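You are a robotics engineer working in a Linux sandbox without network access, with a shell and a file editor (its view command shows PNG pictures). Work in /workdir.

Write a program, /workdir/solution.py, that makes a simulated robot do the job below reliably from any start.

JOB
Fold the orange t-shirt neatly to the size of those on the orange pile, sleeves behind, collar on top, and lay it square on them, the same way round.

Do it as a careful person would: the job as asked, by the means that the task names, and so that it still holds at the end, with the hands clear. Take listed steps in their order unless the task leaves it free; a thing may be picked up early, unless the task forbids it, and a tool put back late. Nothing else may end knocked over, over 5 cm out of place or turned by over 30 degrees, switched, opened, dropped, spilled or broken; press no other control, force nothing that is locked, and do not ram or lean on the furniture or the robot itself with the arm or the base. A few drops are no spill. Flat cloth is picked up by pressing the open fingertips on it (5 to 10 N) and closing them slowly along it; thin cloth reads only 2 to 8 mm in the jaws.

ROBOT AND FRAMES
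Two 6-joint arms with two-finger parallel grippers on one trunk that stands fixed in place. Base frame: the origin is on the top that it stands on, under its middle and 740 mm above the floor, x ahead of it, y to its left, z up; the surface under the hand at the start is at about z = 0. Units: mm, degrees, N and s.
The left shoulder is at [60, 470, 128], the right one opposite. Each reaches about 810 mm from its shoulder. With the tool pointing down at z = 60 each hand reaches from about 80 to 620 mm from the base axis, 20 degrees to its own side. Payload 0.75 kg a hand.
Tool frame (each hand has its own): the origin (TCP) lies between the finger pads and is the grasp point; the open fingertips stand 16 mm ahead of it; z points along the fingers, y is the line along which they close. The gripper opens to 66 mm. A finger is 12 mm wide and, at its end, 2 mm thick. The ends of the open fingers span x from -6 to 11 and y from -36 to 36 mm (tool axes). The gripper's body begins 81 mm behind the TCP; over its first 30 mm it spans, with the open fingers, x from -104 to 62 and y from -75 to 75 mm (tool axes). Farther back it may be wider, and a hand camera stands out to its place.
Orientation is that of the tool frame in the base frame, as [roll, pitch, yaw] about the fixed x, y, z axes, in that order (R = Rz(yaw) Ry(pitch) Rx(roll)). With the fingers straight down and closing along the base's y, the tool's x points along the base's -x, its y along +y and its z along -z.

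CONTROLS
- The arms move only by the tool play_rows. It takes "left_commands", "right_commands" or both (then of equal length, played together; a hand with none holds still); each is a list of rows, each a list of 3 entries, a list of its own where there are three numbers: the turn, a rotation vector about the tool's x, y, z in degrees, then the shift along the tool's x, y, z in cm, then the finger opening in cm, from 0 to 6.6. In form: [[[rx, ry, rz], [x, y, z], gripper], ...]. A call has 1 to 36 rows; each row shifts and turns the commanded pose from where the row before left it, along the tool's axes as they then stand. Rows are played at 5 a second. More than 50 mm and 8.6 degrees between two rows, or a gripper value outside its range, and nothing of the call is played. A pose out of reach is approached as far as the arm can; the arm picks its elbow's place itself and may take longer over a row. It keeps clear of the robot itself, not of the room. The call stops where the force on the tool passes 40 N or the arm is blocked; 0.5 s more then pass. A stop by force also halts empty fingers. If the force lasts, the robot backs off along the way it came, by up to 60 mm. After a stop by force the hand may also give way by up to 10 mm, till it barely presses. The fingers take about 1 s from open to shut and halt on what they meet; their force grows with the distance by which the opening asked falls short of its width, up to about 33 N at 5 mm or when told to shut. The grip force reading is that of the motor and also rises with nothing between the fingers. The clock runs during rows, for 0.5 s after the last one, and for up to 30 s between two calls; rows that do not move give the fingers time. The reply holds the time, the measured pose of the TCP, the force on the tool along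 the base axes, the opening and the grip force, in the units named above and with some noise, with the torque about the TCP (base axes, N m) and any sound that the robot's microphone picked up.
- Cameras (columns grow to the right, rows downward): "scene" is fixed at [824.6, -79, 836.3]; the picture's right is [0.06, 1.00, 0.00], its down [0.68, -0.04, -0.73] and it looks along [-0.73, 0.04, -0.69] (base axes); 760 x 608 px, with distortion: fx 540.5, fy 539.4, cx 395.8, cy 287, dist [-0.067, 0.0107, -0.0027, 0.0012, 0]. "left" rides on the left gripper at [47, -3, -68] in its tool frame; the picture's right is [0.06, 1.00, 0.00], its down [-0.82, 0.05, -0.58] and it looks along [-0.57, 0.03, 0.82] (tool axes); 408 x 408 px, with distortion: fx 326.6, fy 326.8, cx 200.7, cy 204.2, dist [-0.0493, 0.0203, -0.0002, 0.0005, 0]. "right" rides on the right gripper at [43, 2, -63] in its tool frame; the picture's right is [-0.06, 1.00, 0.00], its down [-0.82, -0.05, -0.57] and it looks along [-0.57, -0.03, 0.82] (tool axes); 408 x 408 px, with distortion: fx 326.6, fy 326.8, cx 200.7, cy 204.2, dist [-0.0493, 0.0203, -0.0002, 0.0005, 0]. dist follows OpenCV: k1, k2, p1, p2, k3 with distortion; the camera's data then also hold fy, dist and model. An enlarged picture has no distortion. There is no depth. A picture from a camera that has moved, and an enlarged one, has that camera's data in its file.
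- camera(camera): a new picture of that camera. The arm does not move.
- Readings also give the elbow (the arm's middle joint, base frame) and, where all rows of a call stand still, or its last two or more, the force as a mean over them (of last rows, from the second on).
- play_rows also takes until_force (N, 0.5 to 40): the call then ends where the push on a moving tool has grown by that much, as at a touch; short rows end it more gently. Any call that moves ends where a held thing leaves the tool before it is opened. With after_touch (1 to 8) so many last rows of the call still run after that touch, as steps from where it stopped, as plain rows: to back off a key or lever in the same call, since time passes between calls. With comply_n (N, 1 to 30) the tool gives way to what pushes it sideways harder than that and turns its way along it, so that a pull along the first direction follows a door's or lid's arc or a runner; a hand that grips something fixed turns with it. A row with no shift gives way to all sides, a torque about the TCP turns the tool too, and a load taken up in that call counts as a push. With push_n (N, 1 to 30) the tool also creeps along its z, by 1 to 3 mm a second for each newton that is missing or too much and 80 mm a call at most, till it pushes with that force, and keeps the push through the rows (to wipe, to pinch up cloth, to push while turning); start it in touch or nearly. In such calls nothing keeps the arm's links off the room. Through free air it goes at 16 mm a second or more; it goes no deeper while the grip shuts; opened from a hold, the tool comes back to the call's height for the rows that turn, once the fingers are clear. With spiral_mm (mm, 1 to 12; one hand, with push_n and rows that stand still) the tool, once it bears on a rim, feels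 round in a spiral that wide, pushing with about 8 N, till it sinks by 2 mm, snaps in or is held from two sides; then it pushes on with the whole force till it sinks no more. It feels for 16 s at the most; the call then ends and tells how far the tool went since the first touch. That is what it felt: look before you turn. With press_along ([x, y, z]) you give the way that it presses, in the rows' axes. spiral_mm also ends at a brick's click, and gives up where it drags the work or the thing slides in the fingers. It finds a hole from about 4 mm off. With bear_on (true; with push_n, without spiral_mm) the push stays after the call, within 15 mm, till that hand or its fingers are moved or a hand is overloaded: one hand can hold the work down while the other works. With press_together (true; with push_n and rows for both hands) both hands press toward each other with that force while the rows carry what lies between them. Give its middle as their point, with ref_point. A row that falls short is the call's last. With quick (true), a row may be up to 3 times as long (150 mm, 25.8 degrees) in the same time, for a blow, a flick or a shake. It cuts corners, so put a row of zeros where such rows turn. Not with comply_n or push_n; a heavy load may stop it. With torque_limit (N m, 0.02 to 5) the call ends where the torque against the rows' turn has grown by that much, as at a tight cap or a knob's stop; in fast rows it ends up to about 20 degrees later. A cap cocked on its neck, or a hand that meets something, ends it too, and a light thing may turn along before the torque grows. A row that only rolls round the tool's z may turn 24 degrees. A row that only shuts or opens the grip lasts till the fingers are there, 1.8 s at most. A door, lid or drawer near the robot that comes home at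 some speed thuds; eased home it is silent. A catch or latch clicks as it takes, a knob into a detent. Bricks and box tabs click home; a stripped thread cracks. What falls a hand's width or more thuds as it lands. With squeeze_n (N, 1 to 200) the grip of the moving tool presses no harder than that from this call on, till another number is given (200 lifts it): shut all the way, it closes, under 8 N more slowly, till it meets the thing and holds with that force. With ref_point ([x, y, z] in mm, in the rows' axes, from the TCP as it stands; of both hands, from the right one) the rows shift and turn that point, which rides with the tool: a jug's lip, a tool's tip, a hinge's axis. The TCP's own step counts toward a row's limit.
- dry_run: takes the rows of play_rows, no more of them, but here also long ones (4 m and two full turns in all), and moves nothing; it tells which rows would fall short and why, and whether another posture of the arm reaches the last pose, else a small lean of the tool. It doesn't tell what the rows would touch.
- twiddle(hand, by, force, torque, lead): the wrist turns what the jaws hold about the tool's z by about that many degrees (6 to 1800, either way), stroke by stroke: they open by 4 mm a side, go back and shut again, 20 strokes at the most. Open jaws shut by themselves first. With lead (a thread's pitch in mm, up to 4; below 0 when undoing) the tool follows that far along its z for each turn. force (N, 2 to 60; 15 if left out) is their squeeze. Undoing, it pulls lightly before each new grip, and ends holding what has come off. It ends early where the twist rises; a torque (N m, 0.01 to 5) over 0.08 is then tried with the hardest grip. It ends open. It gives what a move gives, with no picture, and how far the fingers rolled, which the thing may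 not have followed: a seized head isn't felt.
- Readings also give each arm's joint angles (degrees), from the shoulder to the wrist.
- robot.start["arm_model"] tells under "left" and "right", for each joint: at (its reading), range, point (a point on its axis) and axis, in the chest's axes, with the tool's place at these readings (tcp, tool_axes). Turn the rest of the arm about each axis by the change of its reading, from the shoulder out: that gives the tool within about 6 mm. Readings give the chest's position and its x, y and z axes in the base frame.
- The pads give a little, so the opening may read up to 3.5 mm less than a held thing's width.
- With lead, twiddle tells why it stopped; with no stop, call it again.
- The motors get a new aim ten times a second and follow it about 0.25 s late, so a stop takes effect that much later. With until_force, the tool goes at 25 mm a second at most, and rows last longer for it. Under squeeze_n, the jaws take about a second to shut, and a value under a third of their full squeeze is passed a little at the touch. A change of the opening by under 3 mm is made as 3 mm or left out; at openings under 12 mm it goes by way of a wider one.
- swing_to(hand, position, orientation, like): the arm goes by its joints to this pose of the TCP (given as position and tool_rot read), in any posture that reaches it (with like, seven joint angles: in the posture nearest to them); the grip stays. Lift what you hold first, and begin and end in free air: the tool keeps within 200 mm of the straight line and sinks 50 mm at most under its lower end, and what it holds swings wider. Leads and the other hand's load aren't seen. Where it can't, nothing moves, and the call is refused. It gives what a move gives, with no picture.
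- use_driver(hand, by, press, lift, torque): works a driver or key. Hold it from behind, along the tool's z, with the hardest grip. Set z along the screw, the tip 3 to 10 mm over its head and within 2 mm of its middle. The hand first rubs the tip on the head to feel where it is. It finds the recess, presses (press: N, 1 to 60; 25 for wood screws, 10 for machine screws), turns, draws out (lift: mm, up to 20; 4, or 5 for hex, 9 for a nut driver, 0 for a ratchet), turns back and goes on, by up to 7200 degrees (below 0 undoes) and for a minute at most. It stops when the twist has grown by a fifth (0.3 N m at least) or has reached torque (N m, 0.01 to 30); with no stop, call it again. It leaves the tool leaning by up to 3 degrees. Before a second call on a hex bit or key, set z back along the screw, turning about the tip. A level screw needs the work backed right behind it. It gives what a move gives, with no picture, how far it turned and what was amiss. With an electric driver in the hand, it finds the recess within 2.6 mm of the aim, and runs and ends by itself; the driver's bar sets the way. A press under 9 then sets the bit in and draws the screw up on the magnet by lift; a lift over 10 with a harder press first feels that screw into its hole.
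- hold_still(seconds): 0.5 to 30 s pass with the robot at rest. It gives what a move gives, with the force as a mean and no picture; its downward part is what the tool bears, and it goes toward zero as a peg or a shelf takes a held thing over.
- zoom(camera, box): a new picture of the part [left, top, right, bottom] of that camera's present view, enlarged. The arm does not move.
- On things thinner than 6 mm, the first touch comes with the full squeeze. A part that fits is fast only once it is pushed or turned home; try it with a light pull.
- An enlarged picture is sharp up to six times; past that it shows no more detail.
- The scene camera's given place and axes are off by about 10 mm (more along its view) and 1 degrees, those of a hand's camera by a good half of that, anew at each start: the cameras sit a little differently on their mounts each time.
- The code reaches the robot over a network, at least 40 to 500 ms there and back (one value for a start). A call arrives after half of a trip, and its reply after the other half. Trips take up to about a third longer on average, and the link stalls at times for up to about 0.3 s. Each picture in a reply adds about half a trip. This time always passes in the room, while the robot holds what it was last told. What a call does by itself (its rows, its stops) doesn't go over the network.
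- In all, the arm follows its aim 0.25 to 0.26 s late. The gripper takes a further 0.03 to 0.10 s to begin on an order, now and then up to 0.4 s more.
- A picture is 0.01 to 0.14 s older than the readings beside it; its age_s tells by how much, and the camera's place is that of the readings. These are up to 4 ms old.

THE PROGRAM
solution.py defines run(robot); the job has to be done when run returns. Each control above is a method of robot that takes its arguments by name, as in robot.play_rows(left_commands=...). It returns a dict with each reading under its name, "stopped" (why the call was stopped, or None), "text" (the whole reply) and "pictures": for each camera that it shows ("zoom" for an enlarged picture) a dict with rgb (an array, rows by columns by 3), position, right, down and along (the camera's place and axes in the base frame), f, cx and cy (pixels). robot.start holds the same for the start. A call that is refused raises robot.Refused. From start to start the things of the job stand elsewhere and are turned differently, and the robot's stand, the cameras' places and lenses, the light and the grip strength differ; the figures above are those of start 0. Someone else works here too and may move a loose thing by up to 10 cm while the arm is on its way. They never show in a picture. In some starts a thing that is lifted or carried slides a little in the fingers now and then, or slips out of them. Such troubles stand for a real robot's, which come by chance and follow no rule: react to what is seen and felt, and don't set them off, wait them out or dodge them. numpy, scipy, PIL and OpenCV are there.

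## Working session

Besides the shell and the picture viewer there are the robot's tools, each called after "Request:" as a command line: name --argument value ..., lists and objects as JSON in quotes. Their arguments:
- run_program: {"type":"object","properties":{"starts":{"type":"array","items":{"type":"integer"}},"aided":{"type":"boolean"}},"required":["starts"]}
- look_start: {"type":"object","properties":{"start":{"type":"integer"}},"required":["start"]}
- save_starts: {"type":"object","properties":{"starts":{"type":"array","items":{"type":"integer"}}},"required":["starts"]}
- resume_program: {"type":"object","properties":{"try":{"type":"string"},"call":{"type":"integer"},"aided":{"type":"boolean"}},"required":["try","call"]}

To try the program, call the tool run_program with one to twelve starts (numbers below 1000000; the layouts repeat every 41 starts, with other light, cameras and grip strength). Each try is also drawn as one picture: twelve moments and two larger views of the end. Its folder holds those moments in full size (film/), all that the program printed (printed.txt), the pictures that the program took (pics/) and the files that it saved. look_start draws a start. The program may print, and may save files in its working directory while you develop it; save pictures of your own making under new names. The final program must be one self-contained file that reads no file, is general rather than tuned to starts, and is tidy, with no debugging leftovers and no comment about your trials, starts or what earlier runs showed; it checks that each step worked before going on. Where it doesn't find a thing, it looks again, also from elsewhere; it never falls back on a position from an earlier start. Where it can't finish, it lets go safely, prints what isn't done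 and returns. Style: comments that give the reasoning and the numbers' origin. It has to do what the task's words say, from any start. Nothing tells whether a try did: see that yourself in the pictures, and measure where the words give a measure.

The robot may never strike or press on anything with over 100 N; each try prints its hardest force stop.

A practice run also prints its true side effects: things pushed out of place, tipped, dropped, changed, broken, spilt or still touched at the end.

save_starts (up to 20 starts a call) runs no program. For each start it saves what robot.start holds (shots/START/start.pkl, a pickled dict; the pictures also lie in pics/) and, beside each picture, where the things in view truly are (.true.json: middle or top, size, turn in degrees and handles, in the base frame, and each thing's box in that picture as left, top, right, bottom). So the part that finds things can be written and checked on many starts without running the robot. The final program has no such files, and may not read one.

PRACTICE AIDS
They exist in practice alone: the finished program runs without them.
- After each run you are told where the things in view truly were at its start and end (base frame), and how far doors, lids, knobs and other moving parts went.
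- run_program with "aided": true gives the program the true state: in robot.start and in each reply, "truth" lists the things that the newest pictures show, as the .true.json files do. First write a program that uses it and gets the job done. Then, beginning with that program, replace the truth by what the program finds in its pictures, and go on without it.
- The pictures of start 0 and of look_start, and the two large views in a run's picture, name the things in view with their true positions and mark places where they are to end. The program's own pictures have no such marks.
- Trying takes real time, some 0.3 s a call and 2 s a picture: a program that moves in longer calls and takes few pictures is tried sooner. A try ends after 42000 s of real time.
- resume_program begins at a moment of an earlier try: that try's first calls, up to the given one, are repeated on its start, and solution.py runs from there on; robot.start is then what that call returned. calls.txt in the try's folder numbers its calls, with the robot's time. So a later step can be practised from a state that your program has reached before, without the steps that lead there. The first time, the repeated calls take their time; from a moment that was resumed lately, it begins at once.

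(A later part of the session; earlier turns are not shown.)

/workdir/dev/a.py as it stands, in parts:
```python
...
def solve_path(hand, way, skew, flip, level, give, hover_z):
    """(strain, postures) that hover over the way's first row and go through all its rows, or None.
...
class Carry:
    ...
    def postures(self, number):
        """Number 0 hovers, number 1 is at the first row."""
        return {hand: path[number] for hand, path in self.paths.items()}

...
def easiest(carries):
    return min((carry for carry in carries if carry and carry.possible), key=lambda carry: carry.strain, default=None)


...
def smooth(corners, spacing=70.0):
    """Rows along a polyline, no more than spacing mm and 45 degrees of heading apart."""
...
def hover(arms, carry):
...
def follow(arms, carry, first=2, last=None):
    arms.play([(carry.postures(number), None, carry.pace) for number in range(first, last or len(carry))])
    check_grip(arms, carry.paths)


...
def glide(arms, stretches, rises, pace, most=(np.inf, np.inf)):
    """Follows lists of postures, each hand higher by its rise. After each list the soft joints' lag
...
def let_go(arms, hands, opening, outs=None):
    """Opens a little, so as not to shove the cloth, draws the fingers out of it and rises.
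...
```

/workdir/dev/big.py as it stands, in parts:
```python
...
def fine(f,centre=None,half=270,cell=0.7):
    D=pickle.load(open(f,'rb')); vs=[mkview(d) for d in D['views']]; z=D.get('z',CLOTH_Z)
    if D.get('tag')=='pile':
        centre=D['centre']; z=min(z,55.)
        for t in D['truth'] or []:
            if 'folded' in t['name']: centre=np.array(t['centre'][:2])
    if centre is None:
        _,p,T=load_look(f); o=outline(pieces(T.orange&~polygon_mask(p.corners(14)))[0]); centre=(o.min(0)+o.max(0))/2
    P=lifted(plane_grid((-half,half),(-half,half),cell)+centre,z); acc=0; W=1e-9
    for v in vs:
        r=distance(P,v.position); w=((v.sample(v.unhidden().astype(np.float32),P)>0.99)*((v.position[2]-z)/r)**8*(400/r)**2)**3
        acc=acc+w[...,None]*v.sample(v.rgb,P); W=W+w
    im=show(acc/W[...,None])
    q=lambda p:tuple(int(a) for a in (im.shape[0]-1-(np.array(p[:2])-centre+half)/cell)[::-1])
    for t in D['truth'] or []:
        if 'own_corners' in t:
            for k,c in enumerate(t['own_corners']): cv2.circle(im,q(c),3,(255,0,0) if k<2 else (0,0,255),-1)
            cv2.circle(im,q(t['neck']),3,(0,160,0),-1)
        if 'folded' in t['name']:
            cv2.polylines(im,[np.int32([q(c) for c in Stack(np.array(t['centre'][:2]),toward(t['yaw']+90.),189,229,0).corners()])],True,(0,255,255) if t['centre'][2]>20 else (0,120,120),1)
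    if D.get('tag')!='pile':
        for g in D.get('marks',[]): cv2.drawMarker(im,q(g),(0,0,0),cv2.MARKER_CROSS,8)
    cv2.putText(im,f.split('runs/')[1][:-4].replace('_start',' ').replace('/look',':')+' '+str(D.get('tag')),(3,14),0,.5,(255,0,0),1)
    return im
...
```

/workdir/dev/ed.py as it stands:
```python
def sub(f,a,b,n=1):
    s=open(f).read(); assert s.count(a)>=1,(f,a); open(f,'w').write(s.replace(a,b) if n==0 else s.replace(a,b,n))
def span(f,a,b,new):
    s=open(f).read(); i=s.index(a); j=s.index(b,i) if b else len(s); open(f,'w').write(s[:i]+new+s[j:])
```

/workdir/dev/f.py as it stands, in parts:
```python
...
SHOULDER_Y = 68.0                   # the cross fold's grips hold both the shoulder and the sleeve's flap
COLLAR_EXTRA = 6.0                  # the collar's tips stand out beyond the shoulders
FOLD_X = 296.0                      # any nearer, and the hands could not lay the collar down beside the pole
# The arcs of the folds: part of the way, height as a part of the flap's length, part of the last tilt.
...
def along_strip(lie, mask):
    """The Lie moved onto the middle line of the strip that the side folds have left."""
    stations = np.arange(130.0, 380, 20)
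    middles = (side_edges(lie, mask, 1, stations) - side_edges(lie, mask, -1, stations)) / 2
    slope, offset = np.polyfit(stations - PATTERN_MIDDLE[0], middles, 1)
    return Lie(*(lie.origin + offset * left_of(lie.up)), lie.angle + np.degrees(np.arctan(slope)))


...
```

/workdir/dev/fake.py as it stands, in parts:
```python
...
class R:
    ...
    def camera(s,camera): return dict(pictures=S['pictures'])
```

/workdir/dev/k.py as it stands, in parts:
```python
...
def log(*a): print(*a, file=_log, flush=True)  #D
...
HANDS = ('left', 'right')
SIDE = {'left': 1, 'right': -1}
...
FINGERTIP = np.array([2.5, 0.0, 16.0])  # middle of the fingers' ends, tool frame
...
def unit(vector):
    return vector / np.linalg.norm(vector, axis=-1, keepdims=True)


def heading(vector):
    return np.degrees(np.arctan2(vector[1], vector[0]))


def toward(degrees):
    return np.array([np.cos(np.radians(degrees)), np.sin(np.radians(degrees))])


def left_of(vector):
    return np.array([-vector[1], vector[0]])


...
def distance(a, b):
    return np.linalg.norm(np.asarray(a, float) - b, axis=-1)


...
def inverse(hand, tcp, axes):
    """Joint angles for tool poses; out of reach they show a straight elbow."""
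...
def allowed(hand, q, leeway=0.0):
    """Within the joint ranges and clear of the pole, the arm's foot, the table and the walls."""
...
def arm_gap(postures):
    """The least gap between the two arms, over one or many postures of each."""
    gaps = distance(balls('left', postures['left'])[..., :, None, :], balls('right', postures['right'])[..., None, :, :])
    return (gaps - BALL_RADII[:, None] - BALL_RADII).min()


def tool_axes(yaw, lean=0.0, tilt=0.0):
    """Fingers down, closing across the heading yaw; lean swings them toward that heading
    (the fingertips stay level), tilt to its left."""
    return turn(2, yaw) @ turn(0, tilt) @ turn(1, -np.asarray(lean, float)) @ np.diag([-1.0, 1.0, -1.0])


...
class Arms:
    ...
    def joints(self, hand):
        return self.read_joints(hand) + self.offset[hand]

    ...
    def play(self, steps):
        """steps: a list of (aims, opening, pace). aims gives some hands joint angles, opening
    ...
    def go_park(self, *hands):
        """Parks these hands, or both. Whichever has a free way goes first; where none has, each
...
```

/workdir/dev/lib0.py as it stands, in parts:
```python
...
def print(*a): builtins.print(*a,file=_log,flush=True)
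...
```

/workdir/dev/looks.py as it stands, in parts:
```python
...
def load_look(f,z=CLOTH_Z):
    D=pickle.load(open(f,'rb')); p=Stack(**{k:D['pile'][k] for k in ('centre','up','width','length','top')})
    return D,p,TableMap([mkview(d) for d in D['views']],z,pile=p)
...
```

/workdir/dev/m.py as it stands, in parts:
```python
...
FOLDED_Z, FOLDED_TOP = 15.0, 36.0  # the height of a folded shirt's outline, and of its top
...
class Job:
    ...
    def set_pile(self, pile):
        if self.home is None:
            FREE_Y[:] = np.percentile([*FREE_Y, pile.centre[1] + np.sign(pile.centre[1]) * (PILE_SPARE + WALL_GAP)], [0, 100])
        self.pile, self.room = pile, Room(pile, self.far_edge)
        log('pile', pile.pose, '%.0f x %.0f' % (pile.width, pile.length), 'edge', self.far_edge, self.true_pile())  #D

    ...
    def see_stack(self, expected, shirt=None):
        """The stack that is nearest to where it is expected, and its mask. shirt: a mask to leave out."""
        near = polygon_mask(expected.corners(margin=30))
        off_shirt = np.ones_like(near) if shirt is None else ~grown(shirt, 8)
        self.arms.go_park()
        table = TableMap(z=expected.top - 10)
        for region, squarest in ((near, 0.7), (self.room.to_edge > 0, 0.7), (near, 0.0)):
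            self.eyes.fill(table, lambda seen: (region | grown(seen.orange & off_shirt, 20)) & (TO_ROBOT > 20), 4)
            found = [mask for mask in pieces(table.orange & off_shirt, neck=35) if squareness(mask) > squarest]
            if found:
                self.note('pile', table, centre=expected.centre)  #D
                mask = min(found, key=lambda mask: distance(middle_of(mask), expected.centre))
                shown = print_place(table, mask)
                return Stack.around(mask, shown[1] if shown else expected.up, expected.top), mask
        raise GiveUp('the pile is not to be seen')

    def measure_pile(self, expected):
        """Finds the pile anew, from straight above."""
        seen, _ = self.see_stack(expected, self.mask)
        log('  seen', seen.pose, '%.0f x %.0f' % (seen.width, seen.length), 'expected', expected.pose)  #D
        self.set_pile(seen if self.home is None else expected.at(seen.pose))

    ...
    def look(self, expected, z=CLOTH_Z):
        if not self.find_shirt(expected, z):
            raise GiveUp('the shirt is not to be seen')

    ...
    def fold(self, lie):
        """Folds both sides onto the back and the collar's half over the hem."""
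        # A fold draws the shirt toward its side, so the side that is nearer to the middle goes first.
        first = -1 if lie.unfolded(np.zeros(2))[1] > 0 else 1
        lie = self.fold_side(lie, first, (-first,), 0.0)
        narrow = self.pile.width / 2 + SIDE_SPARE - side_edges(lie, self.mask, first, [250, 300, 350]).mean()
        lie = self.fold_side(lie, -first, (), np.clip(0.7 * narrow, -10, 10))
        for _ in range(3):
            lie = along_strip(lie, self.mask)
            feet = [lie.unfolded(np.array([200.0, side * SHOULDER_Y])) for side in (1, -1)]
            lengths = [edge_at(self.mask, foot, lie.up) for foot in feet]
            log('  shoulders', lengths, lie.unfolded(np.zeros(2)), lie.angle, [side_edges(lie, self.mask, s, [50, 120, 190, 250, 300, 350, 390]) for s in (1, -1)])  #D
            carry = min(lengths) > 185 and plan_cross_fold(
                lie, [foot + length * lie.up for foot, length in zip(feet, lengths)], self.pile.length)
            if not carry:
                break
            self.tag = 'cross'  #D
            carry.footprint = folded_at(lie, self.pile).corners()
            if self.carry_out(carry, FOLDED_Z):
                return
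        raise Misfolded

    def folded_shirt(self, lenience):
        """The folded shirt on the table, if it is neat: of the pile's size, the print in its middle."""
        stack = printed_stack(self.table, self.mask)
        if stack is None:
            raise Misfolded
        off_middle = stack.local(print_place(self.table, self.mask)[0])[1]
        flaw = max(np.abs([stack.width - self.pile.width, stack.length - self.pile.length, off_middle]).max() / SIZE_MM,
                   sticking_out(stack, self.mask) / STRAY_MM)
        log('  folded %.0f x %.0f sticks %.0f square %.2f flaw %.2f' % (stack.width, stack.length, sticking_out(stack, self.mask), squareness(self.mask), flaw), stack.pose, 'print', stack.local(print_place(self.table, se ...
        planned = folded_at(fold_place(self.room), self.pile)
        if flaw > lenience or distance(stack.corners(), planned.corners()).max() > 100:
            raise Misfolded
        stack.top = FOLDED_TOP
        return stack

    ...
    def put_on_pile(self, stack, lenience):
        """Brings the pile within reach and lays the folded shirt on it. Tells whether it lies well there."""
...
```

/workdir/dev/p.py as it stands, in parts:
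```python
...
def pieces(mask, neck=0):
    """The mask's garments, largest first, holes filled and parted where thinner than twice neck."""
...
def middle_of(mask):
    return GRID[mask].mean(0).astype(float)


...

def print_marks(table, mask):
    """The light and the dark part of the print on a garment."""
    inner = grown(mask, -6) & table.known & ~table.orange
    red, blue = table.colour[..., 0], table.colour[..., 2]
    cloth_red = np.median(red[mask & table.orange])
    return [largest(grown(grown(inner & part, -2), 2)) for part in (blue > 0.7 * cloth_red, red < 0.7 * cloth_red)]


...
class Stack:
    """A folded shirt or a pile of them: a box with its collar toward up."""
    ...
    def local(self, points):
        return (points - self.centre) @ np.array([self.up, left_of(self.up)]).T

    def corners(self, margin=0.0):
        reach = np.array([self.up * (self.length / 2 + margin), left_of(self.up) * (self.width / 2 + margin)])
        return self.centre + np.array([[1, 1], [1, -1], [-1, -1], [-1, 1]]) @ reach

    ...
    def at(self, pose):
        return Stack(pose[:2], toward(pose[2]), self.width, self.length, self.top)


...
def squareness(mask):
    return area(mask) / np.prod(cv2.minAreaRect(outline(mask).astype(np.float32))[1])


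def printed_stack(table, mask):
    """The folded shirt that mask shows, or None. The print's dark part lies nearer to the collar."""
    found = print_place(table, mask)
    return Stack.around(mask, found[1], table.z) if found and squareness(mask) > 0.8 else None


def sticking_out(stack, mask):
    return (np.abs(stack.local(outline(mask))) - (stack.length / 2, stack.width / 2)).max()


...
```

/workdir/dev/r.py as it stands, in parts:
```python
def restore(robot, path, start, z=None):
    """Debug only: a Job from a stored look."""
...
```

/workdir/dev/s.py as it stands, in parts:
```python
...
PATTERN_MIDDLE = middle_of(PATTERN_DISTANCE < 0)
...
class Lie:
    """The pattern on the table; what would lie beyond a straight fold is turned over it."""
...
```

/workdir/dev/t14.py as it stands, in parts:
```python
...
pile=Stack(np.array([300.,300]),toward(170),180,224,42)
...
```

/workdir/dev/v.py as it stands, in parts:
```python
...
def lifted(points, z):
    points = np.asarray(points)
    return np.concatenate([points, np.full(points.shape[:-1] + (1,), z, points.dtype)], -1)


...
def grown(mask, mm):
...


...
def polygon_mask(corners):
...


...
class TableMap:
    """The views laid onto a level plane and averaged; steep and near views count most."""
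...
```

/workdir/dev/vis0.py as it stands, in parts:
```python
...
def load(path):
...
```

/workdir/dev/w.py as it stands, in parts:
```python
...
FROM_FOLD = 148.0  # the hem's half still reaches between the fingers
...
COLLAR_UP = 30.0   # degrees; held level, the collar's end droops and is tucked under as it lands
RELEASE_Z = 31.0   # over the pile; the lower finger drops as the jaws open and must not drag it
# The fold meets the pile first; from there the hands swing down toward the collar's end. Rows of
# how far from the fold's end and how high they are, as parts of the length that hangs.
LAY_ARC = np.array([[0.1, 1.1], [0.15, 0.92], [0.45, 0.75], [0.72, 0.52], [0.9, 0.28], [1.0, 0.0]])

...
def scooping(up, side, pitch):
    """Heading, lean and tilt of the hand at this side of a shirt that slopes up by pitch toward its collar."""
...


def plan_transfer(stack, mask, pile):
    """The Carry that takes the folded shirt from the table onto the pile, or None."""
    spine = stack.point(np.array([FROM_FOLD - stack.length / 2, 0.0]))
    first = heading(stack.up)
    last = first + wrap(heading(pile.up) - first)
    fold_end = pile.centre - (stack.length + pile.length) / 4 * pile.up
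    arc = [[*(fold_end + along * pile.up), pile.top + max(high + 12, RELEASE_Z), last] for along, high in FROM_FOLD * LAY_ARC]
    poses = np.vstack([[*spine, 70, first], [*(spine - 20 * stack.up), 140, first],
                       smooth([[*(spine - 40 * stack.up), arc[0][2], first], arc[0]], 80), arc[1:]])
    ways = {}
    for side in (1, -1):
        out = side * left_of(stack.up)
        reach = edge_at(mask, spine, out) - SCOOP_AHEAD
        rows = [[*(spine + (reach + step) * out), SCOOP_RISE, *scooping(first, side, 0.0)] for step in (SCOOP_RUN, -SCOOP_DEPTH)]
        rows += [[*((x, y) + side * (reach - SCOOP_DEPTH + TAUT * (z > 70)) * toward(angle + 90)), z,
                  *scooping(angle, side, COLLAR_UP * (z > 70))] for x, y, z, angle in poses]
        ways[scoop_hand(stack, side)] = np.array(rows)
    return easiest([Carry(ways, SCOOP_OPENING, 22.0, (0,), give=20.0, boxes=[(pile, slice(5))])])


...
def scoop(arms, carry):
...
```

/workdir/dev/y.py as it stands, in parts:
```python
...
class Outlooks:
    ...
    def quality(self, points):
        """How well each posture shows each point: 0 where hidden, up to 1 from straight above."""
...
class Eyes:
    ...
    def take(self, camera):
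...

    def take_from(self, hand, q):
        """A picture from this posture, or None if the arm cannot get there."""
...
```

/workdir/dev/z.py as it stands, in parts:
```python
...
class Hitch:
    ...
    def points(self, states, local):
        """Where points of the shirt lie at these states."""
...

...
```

```bash
cd /workdir/dev; export OMP_NUM_THREADS=1; cat > t20.py <<'E'
import os
os.environ['MODS']='k.py v.py c.py y.py p.py s.py a.py g.py f.py u.py w.py m.py'
exec(open('/workdir/dev/d.py').read())
C0=Carry
class Carry(C0):
    def __init__(s,ways,*a,**k):
        super().__init__(ways,*a,**k); global W; W=s.ways
        k['boxes']=(); print('possible',s.possible,'no boxes',C0(ways,*a,**k).possible)
        for h,w in s.ways.items():
            for flip in (1,-1):
                print(h,flip,solve_path(h,w,0,flip,False,20.,85.) is not None)
                for *pt,yaw,lean,tilt in w[[1,3,4,-6,-4,-1]]:
                    ax=tool_axes(yaw+90*(1-flip),flip*lean,flip*tilt); q=inverse(h,np.array(pt)-ax@FINGERTIP,ax); print('   ',np.array(pt).round(),q.round(),allowed(h,q))
        if s.paths: print(arm_gap(s.paths))
st=Stack(np.array([305-114.,0]),toward(180),186,228,36); m=polygon_mask(st.corners())
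plan_transfer(st,m,Stack(np.array([460,80.]),toward(180),180,224,42))
E
python t20.py
```

```text
possible False no boxes False
right 1 False
    [157. -38.  25.] [ 70.  12. 138. 143.  28. 112.] True
    [177. -49. 140.] [  54.    0.  126.   82.   46. -169.] True
    [197. -49. 217.] [  51.   -5.  116.   68.   53. -149.] True
    [558.  31. 217.] [  30.   62.   11.   58.   89. -125.] False
    [506.  31. 165.] [  33.   65.   11.   58.   86. -126.] False
    [425.  31.  73.] [  37.   46.   66.   67.   64. -157.] True
right -1 False
    [157. -38.  25.] [ 69.  12. 137. 141.  28. -67.] True
    [177. -49. 140.] [ 53.   1. 126.  82.  47.  11.] True
    [197. -49. 217.] [ 51.  -4. 116.  68.  53.  30.] True
    [558.  31. 217.] [30. 62. 11. 59. 89. 55.] False
    [506.  31. 165.] [32. 65. 11. 58. 86. 53.] False
    [425.  31.  73.] [37. 47. 65. 66. 64. 24.] True
left 1 True
    [157.  40.  25.] [ -69.   12.  138. -141.   29.   67.] True
    [177.  51. 140.] [-53.   1. 126. -82.  47. -10.] True
    [197.  51. 217.] [-50.  -5. 116. -68.  53. -30.] True
    [558. 131. 217.] [-16.  60.  11. -62. 102. -50.] False
    [506. 131. 165.] [-18.  40.  59. -60.  87. -26.] True
    [425. 131.  73.] [-21.  33.  92. -65.  73.  -5.] True
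left -1 False
    [157.  40.  25.] [ -70.   12.  138. -143.   28. -112.] True
    [177.  51. 140.] [-54.   0. 127. -82.  46. 169.] True
    [197.  51. 217.] [-51.  -5. 116. -68.  53. 150.] True
    [558. 131. 217.] [-16.  60.  11. -62. 102. 130.] False
    [506. 131. 165.] [-18.  39.  60. -60.  87. 154.] True
    [425. 131.  73.] [-21.  32.  93. -66.  72. 175.] False
```

```bash
cd /workdir/dev; export OMP_NUM_THREADS=1; python - <<'E'
from ed import *
sub('w.py',"""# how far from the fold's end and how high they are, as parts of the length that hangs.
LAY_ARC = np.array([[0.1, 1.1], [0.15, 0.92], [0.45, 0.75], [0.72, 0.52], [0.9, 0.28], [1.0, 0.0]])""",
"""# how far from the fold's end and how high they are, as parts of the length that hangs, and the part of COLLAR_UP.
LAY_ARC = ((0.1, 1.1, 0), (0.15, 0.92, 0), (0.45, 0.75, 0), (0.72, 0.52, 0.6), (0.92, 0.28, 1), (1.0, 0.0, 1))""")
span('w.py',"    arc = [[*(fold_end","    ways = {}","""    arc = [[*(fold_end + along * FROM_FOLD * pile.up), pile.top + max(high * FROM_FOLD + 12, RELEASE_Z), last, part * COLLAR_UP]
           for along, high, part in LAY_ARC]
    poses = np.vstack([[*spine, 70, first, 0], [*(spine - 20 * stack.up), 140, first, 0],
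                       smooth([[*(spine - 40 * stack.up), arc[0][2], first, 0], arc[0]], 80), arc[1:]])
""")
sub('w.py',"*scooping(angle, side, COLLAR_UP * (z > 70))] for x, y, z, angle in poses]","*scooping(angle, side, pitch)] for x, y, z, angle, pitch in poses]")
E
python t17.py
```

```text
(305, 430) .##### .####. .####. ####.. ###...
(305, 445) ..###. .####. .###.. .###.. ###...
(305, 460) ..###. ..###. .###.. .##... .##...
(305, 475) ..###. ..##.. .###.. .##... .#....
(305, 490) ...#.. ..##.. ..#... .##... ......
(305, 430) .##### .####. .####. ####.. ###...
(305, 445) ..###. .####. .###.. .###.. ###...
(305, 460) ..###. ..###. .###.. .##... .##...
(305, 475) ..###. ..##.. .###.. .##... .#....
(305, 490) ...#.. ..##.. ..#... .##... ......
(305, 430) .##### .####. .####. ####.. ###...
(305, 445) ..###. .####. .###.. .###.. ###...
(305, 460) ..###. ..###. .###.. .##... .##...
(305, 475) ..###. ..##.. .###.. .##... .#....
(305, 490) ...#.. ..##.. ..#... .##... ......
(305, 430) .##### .####. .####. ####.. ###...
(305, 445) ..###. .####. .###.. .###.. ###...
(305, 460) ..###. ..###. .###.. .##... .##...
(305, 475) ..###. ..##.. .###.. .##... .#....
(305, 490) ...#.. ..##.. ..#... .##... ......
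```

```bash
cd /workdir/dev; export OMP_NUM_THREADS=1; python - <<'E'
from ed import *
sub('p.py','''def print_marks(table, mask):''','''def closed(mask):
    """The mask without the notch that the print cuts into it where it runs over a fold."""
    return ndimage.binary_fill_holes(grown(grown(mask, 40), -40))


def print_marks(table, mask):''')
sub('m.py','''        stack = printed_stack(self.table, self.mask)
''','''        self.mask = closed(self.mask)
        stack = printed_stack(self.table, self.mask)
''')
sub('m.py','''mask = min(found, key=lambda mask: distance(middle_of(mask), expected.centre))''','''mask = closed(min(found, key=lambda mask: distance(middle_of(mask), expected.centre)))''')
sub('m.py','''        for _ in range(3):
            lie = along_strip(lie, self.mask)''','''        self.fold_across(lie)

    def fold_across(self, lie):
        for _ in range(3):
            lie = along_strip(lie, self.mask)''')
sub('f.py',"COLLAR_EXTRA = 6.0 ","COLLAR_EXTRA = 12.0")
sub('f.py',"FOLD_X = 296.0 ","FOLD_X = 302.0 ")
E
cat > e23.py <<'E'


def truth(job, tag):
    job.eyes.take('scene')
    job.arms.reply = {**job.arms.reply}
    r = job.arms.robot.camera(camera='scene')
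    for t in r.get('truth', []):
        if 'neck' in t:
            c = np.array(t['centre']); up = unit(np.array(t['neck'][:2]) - c[:2]); A = np.array([up, left_of(up)])
            log('TRUTH', tag, c, 'top', t['top_z'], 'neck', t['neck'], ((np.array(t['corners'])[:, :2] - c[:2]) @ A.T).round().astype(int).tolist(), 'own', t['own_corners'])


def pat(job, points, up, z):
    """Both open fingers, leaning, press the cloth down at each of the points."""
    for point in points:
        options = []
        for hand in HANDS:
            for yaw in heading(up) + np.array([90, -90, 0, 180]):
                tip = point + 18 * toward(yaw)
                options.append(Carry({hand: np.array([[*tip, z, yaw, 50, 0], [*tip, z + 70, yaw, 50, 0]])}, 66.0, 15.0, (0,), level=True, give=9.0))
        carry = easiest(options)
        if carry:
            hover(job.arms, carry)
            with suppress(Blocked):
                job.arms.play([(carry.postures(1), None, 15)])
            job.arms.play([(carry.postures(2), None, 25)])
    job.arms.go_park()


def side_views(job, centre, z):
    for hand in HANDS:
        o = job.eyes.outlooks[hand]
        c = lifted(centre, z)
        rays = unit(c - o.places)
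        score = o.quality(lifted(centre + np.array([[110, 100], [110, -100], [-110, 100], [-110, -100]]), z)).min(1) > 0
        cost = np.where(score, -rays[:, 2] + distance(o.places, c) / 1500, 9)
        v = job.eyes.take_from(hand, o.joints[cost.argmin()])
        job.side = getattr(job, 'side', 0) + 1
        cv2.imwrite('side%d.png' % job.side, v.rgb[..., ::-1])
        job.arms.go_park(hand)


def run(robot):
    job = restore(robot, '/workdir/runs/034_start18/look08.pkl', 18)
    lie = Lie(*(np.array([117.9, -11.8]) + PATTERN_MIDDLE[0] * toward(1.2)), 1.2)
    truth(job, 'start')
    job.fold_across(lie)
    truth(job, 'cross')
    stack = job.folded_shirt(2.0)
    side_views(job, stack.centre, 20.0)
    pat(job, [stack.point(np.array(p)) for p in ([-80., 45], [-80, -45], [0, 45], [0, -45])], stack.up, 8.0)
    job.tag = 'pat'
    job.look(stack.corners(), FOLDED_Z)
    truth(job, 'pat')
    stack = job.folded_shirt(2.0)
    side_views(job, stack.centre, 20.0)
    job.put_on_pile(stack, 3.0)
    truth(job, 'laid')
    side_views(job, job.pile.centre, 60.0)
    stack = job.pile
    pat(job, [stack.point(np.array(p)) for p in ([-80., 45], [-80, -45], [0, 45], [0, -45])], stack.up, 50.0)
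    job.measure_pile(job.pile)
    truth(job, 'pat2')
    side_views(job, job.pile.centre, 60.0)
E
./build.sh k.py v.py c.py y.py p.py s.py a.py g.py f.py u.py w.py m.py r.py e23.py; cat t7.py; cat > t21.py <<'E'
import os
os.environ['MODS']='k.py v.py c.py y.py p.py s.py a.py g.py f.py u.py w.py m.py'
exec(open('/workdir/dev/looks.py').read().split("if __name__")[0])
for a in sys.argv[1:]:
    d,ns=a.split(':')
    for n in ns.split(','):
        D,p,T=load_look(f'/workdir/runs/{d}/look{int(n):02d}.pkl')
        T=TableMap(T.views,z=D['z'],pile=p)
        m=closed(pieces(T.orange&~polygon_mask(p.corners(14)))[0]); st=printed_stack(T,m)
        if not st: print(a,n,None); continue
        dark=st.local(middle_of(print_marks(T,m)[1]))
        print(d,n,'%.0f x %.0f sticks %.0f sq %.2f'%(st.width,st.length,sticking_out(st,m),squareness(m)),'dark from collar end %.0f side %.0f'%(st.length/2-dark[0],dark[1]))
E
python t21.py 034_start6:13,23 034_start7:16,26 034_start19:29 034_start21:9 034_start3:10 034_start4:13 034_start10:10 034_start13:15 034_start15:11 034_start16:12 034_start18:9 034_start25:15; python t14.py
```

```text
2345 ../solution.py
exec(open('/workdir/dev/fake.py').read())
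f0='/workdir/runs/031_start2/look08.pkl'
D=pickle.load(open(f0,'rb'))
job=restore(R(D['commanded']),f0,2); job.pile.top=42.
fs=iter(['031_start2/look09','031_start2/look10','031_start2/look11'])
def look(expected,z=CLOTH_Z):
    D=pickle.load(open('/workdir/runs/%s.pkl'%next(fs),'rb'))
    def mk(d):
        v = View.__new__(View); v.__dict__.update(d); return v
    job.table=TableMap([mk(d) for d in D['views']],z,pile=job.pile); job.mask=pieces(job.table.orange&~polygon_mask(job.pile.corners(14)))[0]
job.look=look; job.see_stack=lambda e,s=None:(e,polygon_mask(e.corners()))
lie=tracked(flat_lie(job.mask),job.mask,(1,-1)); print(lie.unfolded(np.zeros(2)),lie.angle,flaws(lie,job.mask))
job.fold(lie); print(job.put_on_pile(job.folded_shirt(1.),1.)); print(job.return_pile())
034_start6 13 183 x 213 sticks 6 sq 0.91 dark from collar end 124 side -4
034_start6 23 192 x 217 sticks 4 sq 0.89 dark from collar end 137 side -0
034_start7 16 180 x 216 sticks 5 sq 0.89 dark from collar end 146 side -1
034_start7 26 193 x 226 sticks 4 sq 0.91 dark from collar end 155 side 15
034_start19 29 184 x 220 sticks 7 sq 0.88 dark from collar end 128 side 12
034_start21 9 170 x 217 sticks 7 sq 0.93 dark from collar end 131 side -5
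034_start3 10 177 x 208 sticks 5 sq 0.95 dark from collar end 104 side -6
034_start4 13 171 x 207 sticks 9 sq 0.94 dark from collar end 105 side -1
034_start10 10 173 x 211 sticks 3 sq 0.94 dark from collar end 110 side 1
034_start13 15 183 x 210 sticks 4 sq 0.91 dark from collar end 108 side 9
034_start15 11 178 x 213 sticks 4 sq 0.93 dark from collar end 109 side -6
034_start16 12 178 x 205 sticks 3 sq 0.95 dark from collar end 108 side -1
034_start18 9 167 x 209 sticks 6 sq 0.92 dark from collar end 116 side -1
034_start25 15 199 x 213 sticks 7 sq 0.91 dark from collar end 112 side 1
(75, 285, 0, 0) X0.15 lean 38 z[ 45 -71 -54] y[77  0 64] z[ 45  71 -54] y[-77   0 -64] 0.0s
(75, 285, 20, 0) X0.16 lean 38 z[ 51 -62 -60] y[77  0 64] z[ 41  77 -49] y[-77   0 -64] 0.0s
(75, 285, 0, 6) X0.13 lean 38 z[ 53 -66 -54] y[76  8 64] z[ 44  67 -60] y[-76  -8 -64] 0.0s
(75, 285, 15, -6) X0.17 lean 38 z[ 44 -67 -60] y[76 -8 64] z[ 43  73 -54] y[-83   9 -54] 0.0s
(100, 295, 0, 0) X0.15 lean 38 z[ 45 -71 -54] y[77  0 64] z[ 45  71 -54] y[-77   0 -64] 0.0s
(100, 295, 20, 0) X0.16 lean 38 z[ 51 -62 -60] y[77  0 64] z[ 41  77 -49] y[-77   0 -64] 0.0s
(100, 295, 0, 6) X0.16 lean 38 z[ 49 -72 -49] y[76  8 64] z[ 44  67 -60] y[-76  -8 -64] 0.0s
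(100, 295, 15, -6) X0.38 lean 38 z[ 61 -58 -54] y[74 19 64] z[ 43  73 -54] y[-83   9 -54] 0.1s
(100, 305, 0, 0) X0.14 lean 38 z[ 45 -71 -54] y[77  0 64] z[ 49  64 -59] y[-77   0 -64] 0.0s
(100, 305, 20, 0) X0.16 lean 38 z[ 51 -62 -60] y[77  0 64] z[ 41  77 -49] y[-77   0 -64] 0.0s
(100, 305, 0, 6) X0.37 lean 38 z[ 53 -66 -54] y[76  8 64] z[ 59  64 -49] y[-74  19 -64] 0.1s
(100, 305, 15, -6) X0.38 lean 38 z[ 61 -58 -54] y[74 19 64] z[ 43  73 -54] y[-83   9 -54] 0.1s
(120, 315, 0, 0) X0.12 lean 38 z[ 49 -64 -59] y[77  0 64] z[ 49  64 -59] y[-77   0 -64] 0.0s
(120, 315, 20, 0) X0.16 lean 38 z[ 51 -62 -60] y[77  0 64] z[ 41  77 -49] y[-77   0 -64] 0.0s
(120, 315, 0, 6) X0.37 lean 38 z[ 53 -66 -54] y[76  8 64] z[ 59  64 -49] y[-74  19 -64] 0.1s
(120, 315, 15, -6) X0.37 lean 38 z[ 61 -58 -54] y[74 19 64] z[ 49  72 -49] y[-76   8 -64] 0.1s
(120, 325, 0, 0) X0.12 lean 38 z[ 51 -62 -60] y[77  0 64] z[ 51  62 -60] y[-77   0 -64] 0.0s
(120, 325, 20, 0) X0.14 lean 38 z[ 51 -62 -60] y[77  0 64] z[ 45  71 -54] y[-77   0 -64] 0.0s
(120, 325, 0, 6) X0.35 lean 38 z[ 53 -66 -54] y[76  8 64] z[ 61  58 -54] y[-74  19 -64] 0.1s
(120, 325, 15, -6) X0.35 lean 38 z[ 64 -47 -60] y[74 19 64] z[ 49  72 -49] y[-76   8 -64] 0.1s
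```

Request:
resume_program --try "034_start18" --call 215 --aided true

```text
start 18: the program ran to its end; ended at 855 s after 175 calls; force stops 0; side effects: club pile was pushed out of place; picture: runs/035_start18/film.png
truly, at the start (base frame, mm): orange t-shirt middle [292.0, 37.0, 28.0], its own corners (two of the hem, then the upper outer ends) [[343.0, -4.0, 2.0], [352.0, 87.0, 2.0], [335.0, 124.0, 1.0], [299.0, -56.0, 1.0]], the middle of its top edge [209.0, 96.0, 2.0], 21% lying open; folded orange t-shirt middle [330.0, 406.0, 31.0], turned 88.0 degrees; folded orange t-shirt middle [332.0, 416.0, 10.0], turned 85.0 degrees
truly, at the end (base frame, mm): orange t-shirt middle [444.0, 96.0, 56.0], its own corners (two of the hem, then the upper outer ends) [[370.0, 69.0, 54.0], [366.0, 90.0, 56.0], [424.0, 143.0, 58.0], [431.0, 49.0, 62.0]], the middle of its top edge [346.0, 104.0, 45.0], 24% lying open; folded orange t-shirt middle [451.0, 96.0, 31.0], turned 93.0 degrees; folded orange t-shirt middle [442.0, 97.0, 10.0], turned 92.0 degrees
```

```bash
cd /workdir/dev; grep -E "TRUTH|folded|LAID|BLOCK|TROUBLE|LOOK|scooped|shoulders" ../runs/035_start18/log.txt | cut -c1-260; ls ../runs/035_start18; python - <<'E'
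import cv2,numpy as np
ims=[cv2.resize(cv2.imread(f'/workdir/runs/035_start18/side{i}.png'),(480,480),interpolation=cv2.INTER_CUBIC) for i in range(1,9)]
cv2.imwrite('/tmp/b.png',np.vstack([np.hstack(ims[0::2]),np.hstack(ims[1::2])]))
E
```

```text
TRUTH start [345.  -5.   9.] top 35.0 neck [540.0, 6.0, 2.0] [[-224, 77], [-225, -61], [185, -91], [186, 88]] own [[135.0, -41.0, 17.0], [144.0, -5.0, 16.0], [458.0, 29.0, 10.0], [448.0, -35.0, 22.0]]
  shoulders [np.float64(224.0), np.float64(223.0)] [117.9 -11.9] 1.3023137832358438 [array([77., 84., 84., 85., 84., 84., 87.]), array([76., 85., 85., 82., 83., 87., 88.])]
LOOK 1 cross 2 t 516.9 05:03 [([202.0, -9.0, 15.0], 44.0, 0.24)]
TRUTH cross [202.  -9.  15.] top 44.0 neck [98.0, 0.0, 9.0] [[109, -70], [85, 98], [-112, 68], [-89, -94]] own [[130.0, -36.0, 8.0], [128.0, -18.0, 15.0], [178.0, 39.0, 9.0], [188.0, -56.0, 13.0]]
  folded 166 x 215 sticks 3 square 0.94 flaw 0.46 [ 198.8   -9.9 -178.3] print [-30.1  -3.5]
LOOK 2 pat 2 t 596.2 05:05 [([201.0, -9.0, 14.0], 39.0, 0.24)]
TRUTH pat [201.  -9.  14.] top 39.0 neck [96.0, 0.0, 5.0] [[110, -70], [86, 100], [-111, 69], [-88, -93]] own [[128.0, -34.0, 8.0], [126.0, -19.0, 15.0], [177.0, 38.0, 8.0], [186.0, -56.0, 12.0]]
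  folded 164 x 217 sticks 6 square 0.92 flaw 0.54 [ 197.7  -11.6 -178.1] print [-30.3  -1.6]
LOOK 3 pile 2 t 623.6 05:05 [([201.0, -9.0, 14.0], 39.0, 0.24)]
LOOK 4 pile 1 t 633.5 05:06 [([201.0, -9.0, 14.0], 39.0, 0.24)]
LOOK 5 pile 1 t 668.6 05:06 [([201.0, -9.0, 14.0], 39.0, 0.24)]
LOOK 6 pile 1 t 693.4 05:06 [([201.0, -9.0, 14.0], 39.0, 0.24)]
LOOK 7 pile 1 t 718.3 05:07 [([201.0, -9.0, 14.0], 39.0, 0.24)]
  scooped {'left': (array([156.6,  14.4,  30.5]), 8.6), 'right': (array([159. , -40.8,  29.9]), 8.2)}
LOOK 8 pile 2 t 772.9 05:12 [([446.0, 96.0, 59.0], 86.0, 0.23)]
  LAID flaw 0.61 174 x 211 sticks 5 [ 9.1 -8.9] -1.4
TRUTH laid [446.  96.  59.] top 86.0 neck [349.0, 104.0, 47.0] [[101, -72], [85, 93], [-98, 72], [-85, -91]] own [[371.0, 71.0, 58.0], [368.0, 90.0, 56.0], [426.0, 140.0, 63.0], [432.0, 50.0, 62.0]]
LOOK 9 pile 2 t 839.7 05:14 [([444.0, 96.0, 56.0], 80.0, 0.24)]
TRUTH pat2 [444.  96.  56.] top 80.0 neck [346.0, 104.0, 45.0] [[104, -79], [87, 94], [-100, 72], [-87, -91]] own [[370.0, 69.0, 54.0], [366.0, 90.0, 56.0], [424.0, 143.0, 58.0], [431.0, 49.0, 62.0]]
calls.txt
film
film.png
log.txt
look01.pkl
look02.pkl
look03.pkl
look04.pkl
look05.pkl
look06.pkl
look07.pkl
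look08.pkl
look09.pkl
pics
printed.txt
side1.png
side2.png
side3.png
side4.png
side5.png
side6.png
side7.png
side8.png
solution.py
```

View /tmp/b.png

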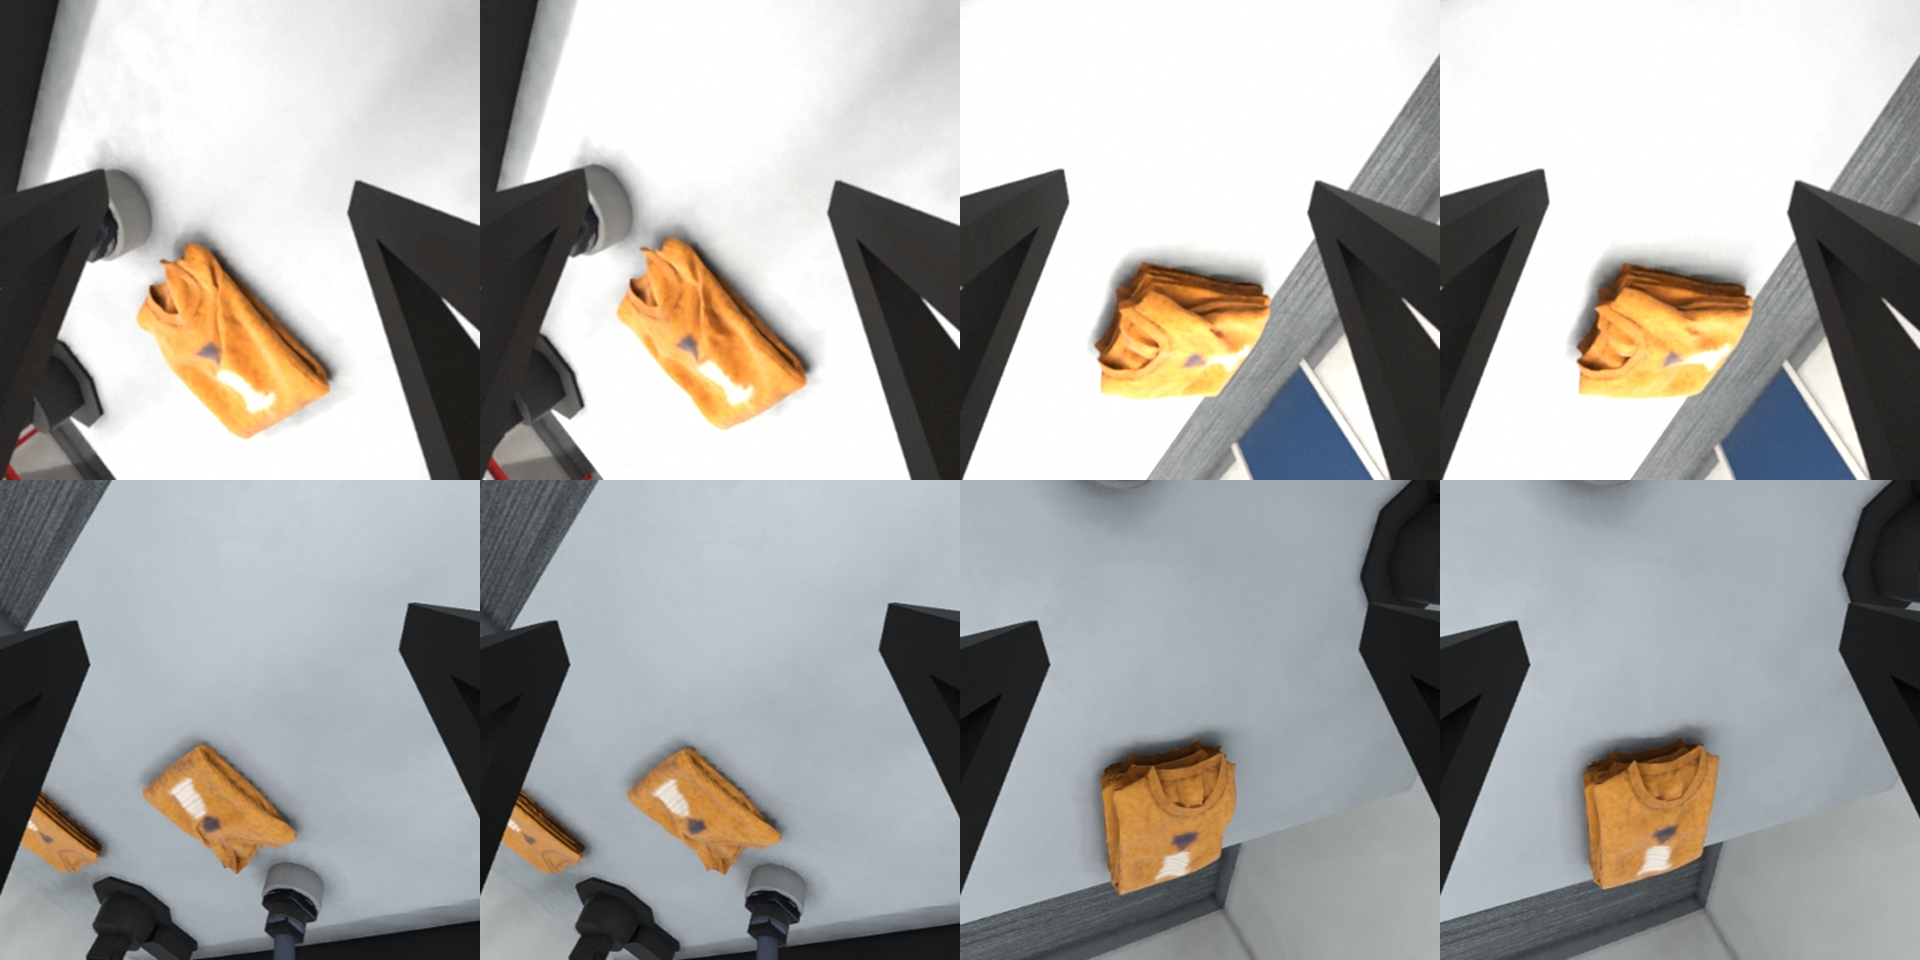

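```bash
cd /workdir/dev; export OMP_NUM_THREADS=1; python - <<'E'
from ed import *
sub('big.py',"        centre=D['centre']; z=min(z,55.)\n","        centre=D['centre']; z=min(z,70.)\n")
sub('big.py',"    if centre is None:","    if D.get('tag') in ('cross','pat'): z=26.\n    if centre is None:")
sub('big.py',"    cv2.putText(im,f.split","    for k in range(-7,8): cv2.line(im,q(centre+(20*k,half)),q(centre+(20*k,half-6-6*(k%5==0))),(0,0,0)); cv2.line(im,q(centre+(half,20*k))+np.array([0,16]),q(centre+(half-6-6*(k%5==0),20*k))+np.array([0,16]),(0,0,0))\n    cv2.putText(im,f.split")
E
python big.py 0.5 150 3 035_start18:1,2,7,8,9 034_start18:15
```

```text
(no output)
```

View /tmp/a.png

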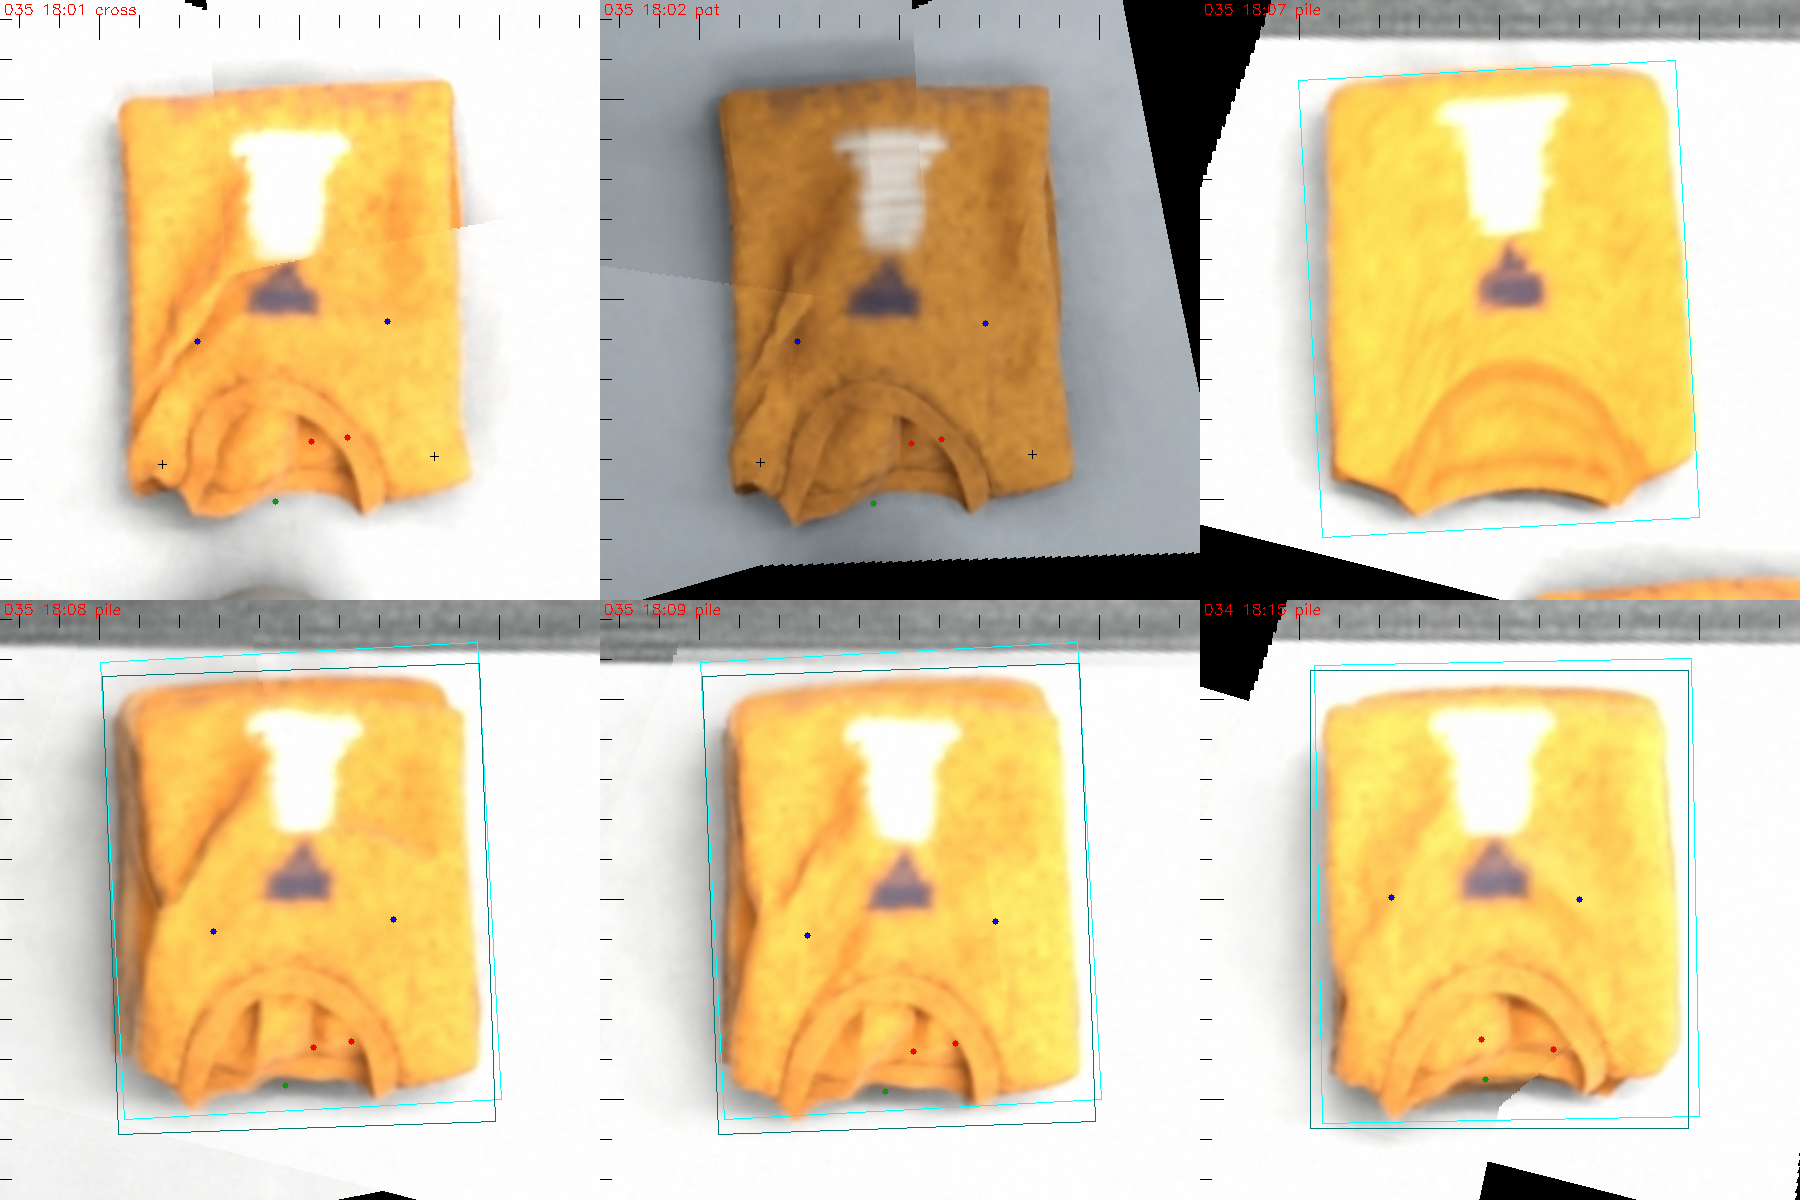

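```bash
cd /workdir/dev; awk '$2>705 && $2<745' ../runs/035_start18/calls.txt; head -3 ../runs/035_start18/calls.txt; cat > e24.py <<'E'


def truth(job, tag):
    r = job.arms.robot.camera(camera='scene')
    job.n = getattr(job, 'n', 0) + 1
    cv2.imwrite('scene%02d.png' % job.n, r['pictures']['scene']['rgb'][..., ::-1])
    for t in r.get('truth', []):
        if 'neck' in t:
            log('TRUTH', tag, 'tips', (job.arms.tip('left') + job.arms.tip('right')) / 2, 'mid', t['centre'], 'top', t['top_z'], 'neck', t['neck'], np.int32(t['corners']).tolist(), 'own', np.int32(t['own_corners']).tolist())
    log('   piles', [t['centre'] for t in r.get('truth', []) if 'folded' in t['name']])


def run(robot):
    global LAY_ARC
    job = restore(robot, '/workdir/runs/035_start18/look02.pkl', 18)
    D = pickle.load(open('/workdir/runs/035_start18/look07.pkl', 'rb'))
    job.arms.commanded = D['commanded']
    job.set_pile(job.pile.at(np.array(PILE)))
    stack = job.folded_shirt(2.0)
    LAY_ARC = ARC or LAY_ARC
    carry = plan_transfer(stack, job.mask, job.pile)
    arms = job.arms
    felt = scoop(arms, carry)
    truth(job, 'scooped')
    follow(arms, carry, 3, 5)
    truth(job, 'lifted')
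    follow(arms, carry, 5, len(carry) - 5)
    truth(job, 'far')
    for n in range(-5, 0):
        glide(arms, [[carry.postures(n)]], felt, carry.pace)
        truth(job, 'arc%d' % n)
    across = unit(carry.ways['left'][-1, :2] - carry.ways['right'][-1, :2])
    let_go(arms, HANDS, 30.0, {hand: np.r_[55 * SIDE[hand] * across, 16] for hand in HANDS})
    arms.go_park()
    truth(job, 'free')
    job.mask = None
    job.pile.top += 36
    job.measure_pile(job.pile)
ARC = None
E
grep "^pile" ../runs/035_start18/log.txt | tail -4
```

```text
317 705.7 s play_rows
318 706.6 s play_rows
319 708.3 s play_rows
320 711.6 s play_rows
321 717.4 s play_rows
322 718.3 s play_rows
323 718.5 s camera
324 722.9 s play_rows
325 730.5 s play_rows
326 732.0 s play_rows
327 733.5 s play_rows
328 734.7 s play_rows
329 735.8 s play_rows
330 736.9 s play_rows
331 738.0 s play_rows
332 739.1 s play_rows
333 740.2 s play_rows
334 742.3 s play_rows
1 3.1 s play_rows
2 5.4 s play_rows
3 5.6 s camera
pile [ 453.1  215.1 -176.6] 177 x 219 edge 594.0 [array([ 447.,  217., -176.]), array([ 437.,  220., -178.])]
pile [ 456.    92.6 -177.2] 177 x 219 edge 594.0 [array([ 451.,   96., -177.])]
pile [ 446.5  101.  -178.7] 177 x 219 edge 594.0 [array([ 451.,   96., -177.]), array([ 442.,   97., -178.])]
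pile [ 444.1   98.4 -178.4] 177 x 219 edge 594.0 [array([ 451.,   96., -177.]), array([ 442.,   97., -178.])]
```

```bash
cd /workdir/dev; echo "PILE = [456., 92.6, -177.2]" >> e24.py; ./build.sh k.py v.py c.py y.py p.py s.py a.py g.py f.py u.py w.py m.py r.py e24.py
```

```text
2321 ../solution.py
```

Request:
resume_program --try "035_start18" --call 323 --aided true

```text
start 18: the program ran to its end; ended at 780 s after 37 calls; force stops 0; side effects: club pile was pushed out of place; picture: runs/036_start18/film.png
truly, at the start (base frame, mm): orange t-shirt middle [292.0, 37.0, 28.0], its own corners (two of the hem, then the upper outer ends) [[343.0, -4.0, 2.0], [352.0, 87.0, 2.0], [335.0, 124.0, 1.0], [299.0, -56.0, 1.0]], the middle of its top edge [209.0, 96.0, 2.0], 21% lying open; folded orange t-shirt middle [330.0, 406.0, 31.0], turned 88.0 degrees; folded orange t-shirt middle [332.0, 416.0, 10.0], turned 85.0 degrees
truly, at the end (base frame, mm): orange t-shirt middle [440.0, 97.0, 59.0], its own corners (two of the hem, then the upper outer ends) [[366.0, 68.0, 48.0], [365.0, 89.0, 55.0], [419.0, 141.0, 70.0], [427.0, 54.0, 63.0]], the middle of its top edge [344.0, 105.0, 47.0], 23% lying open
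```

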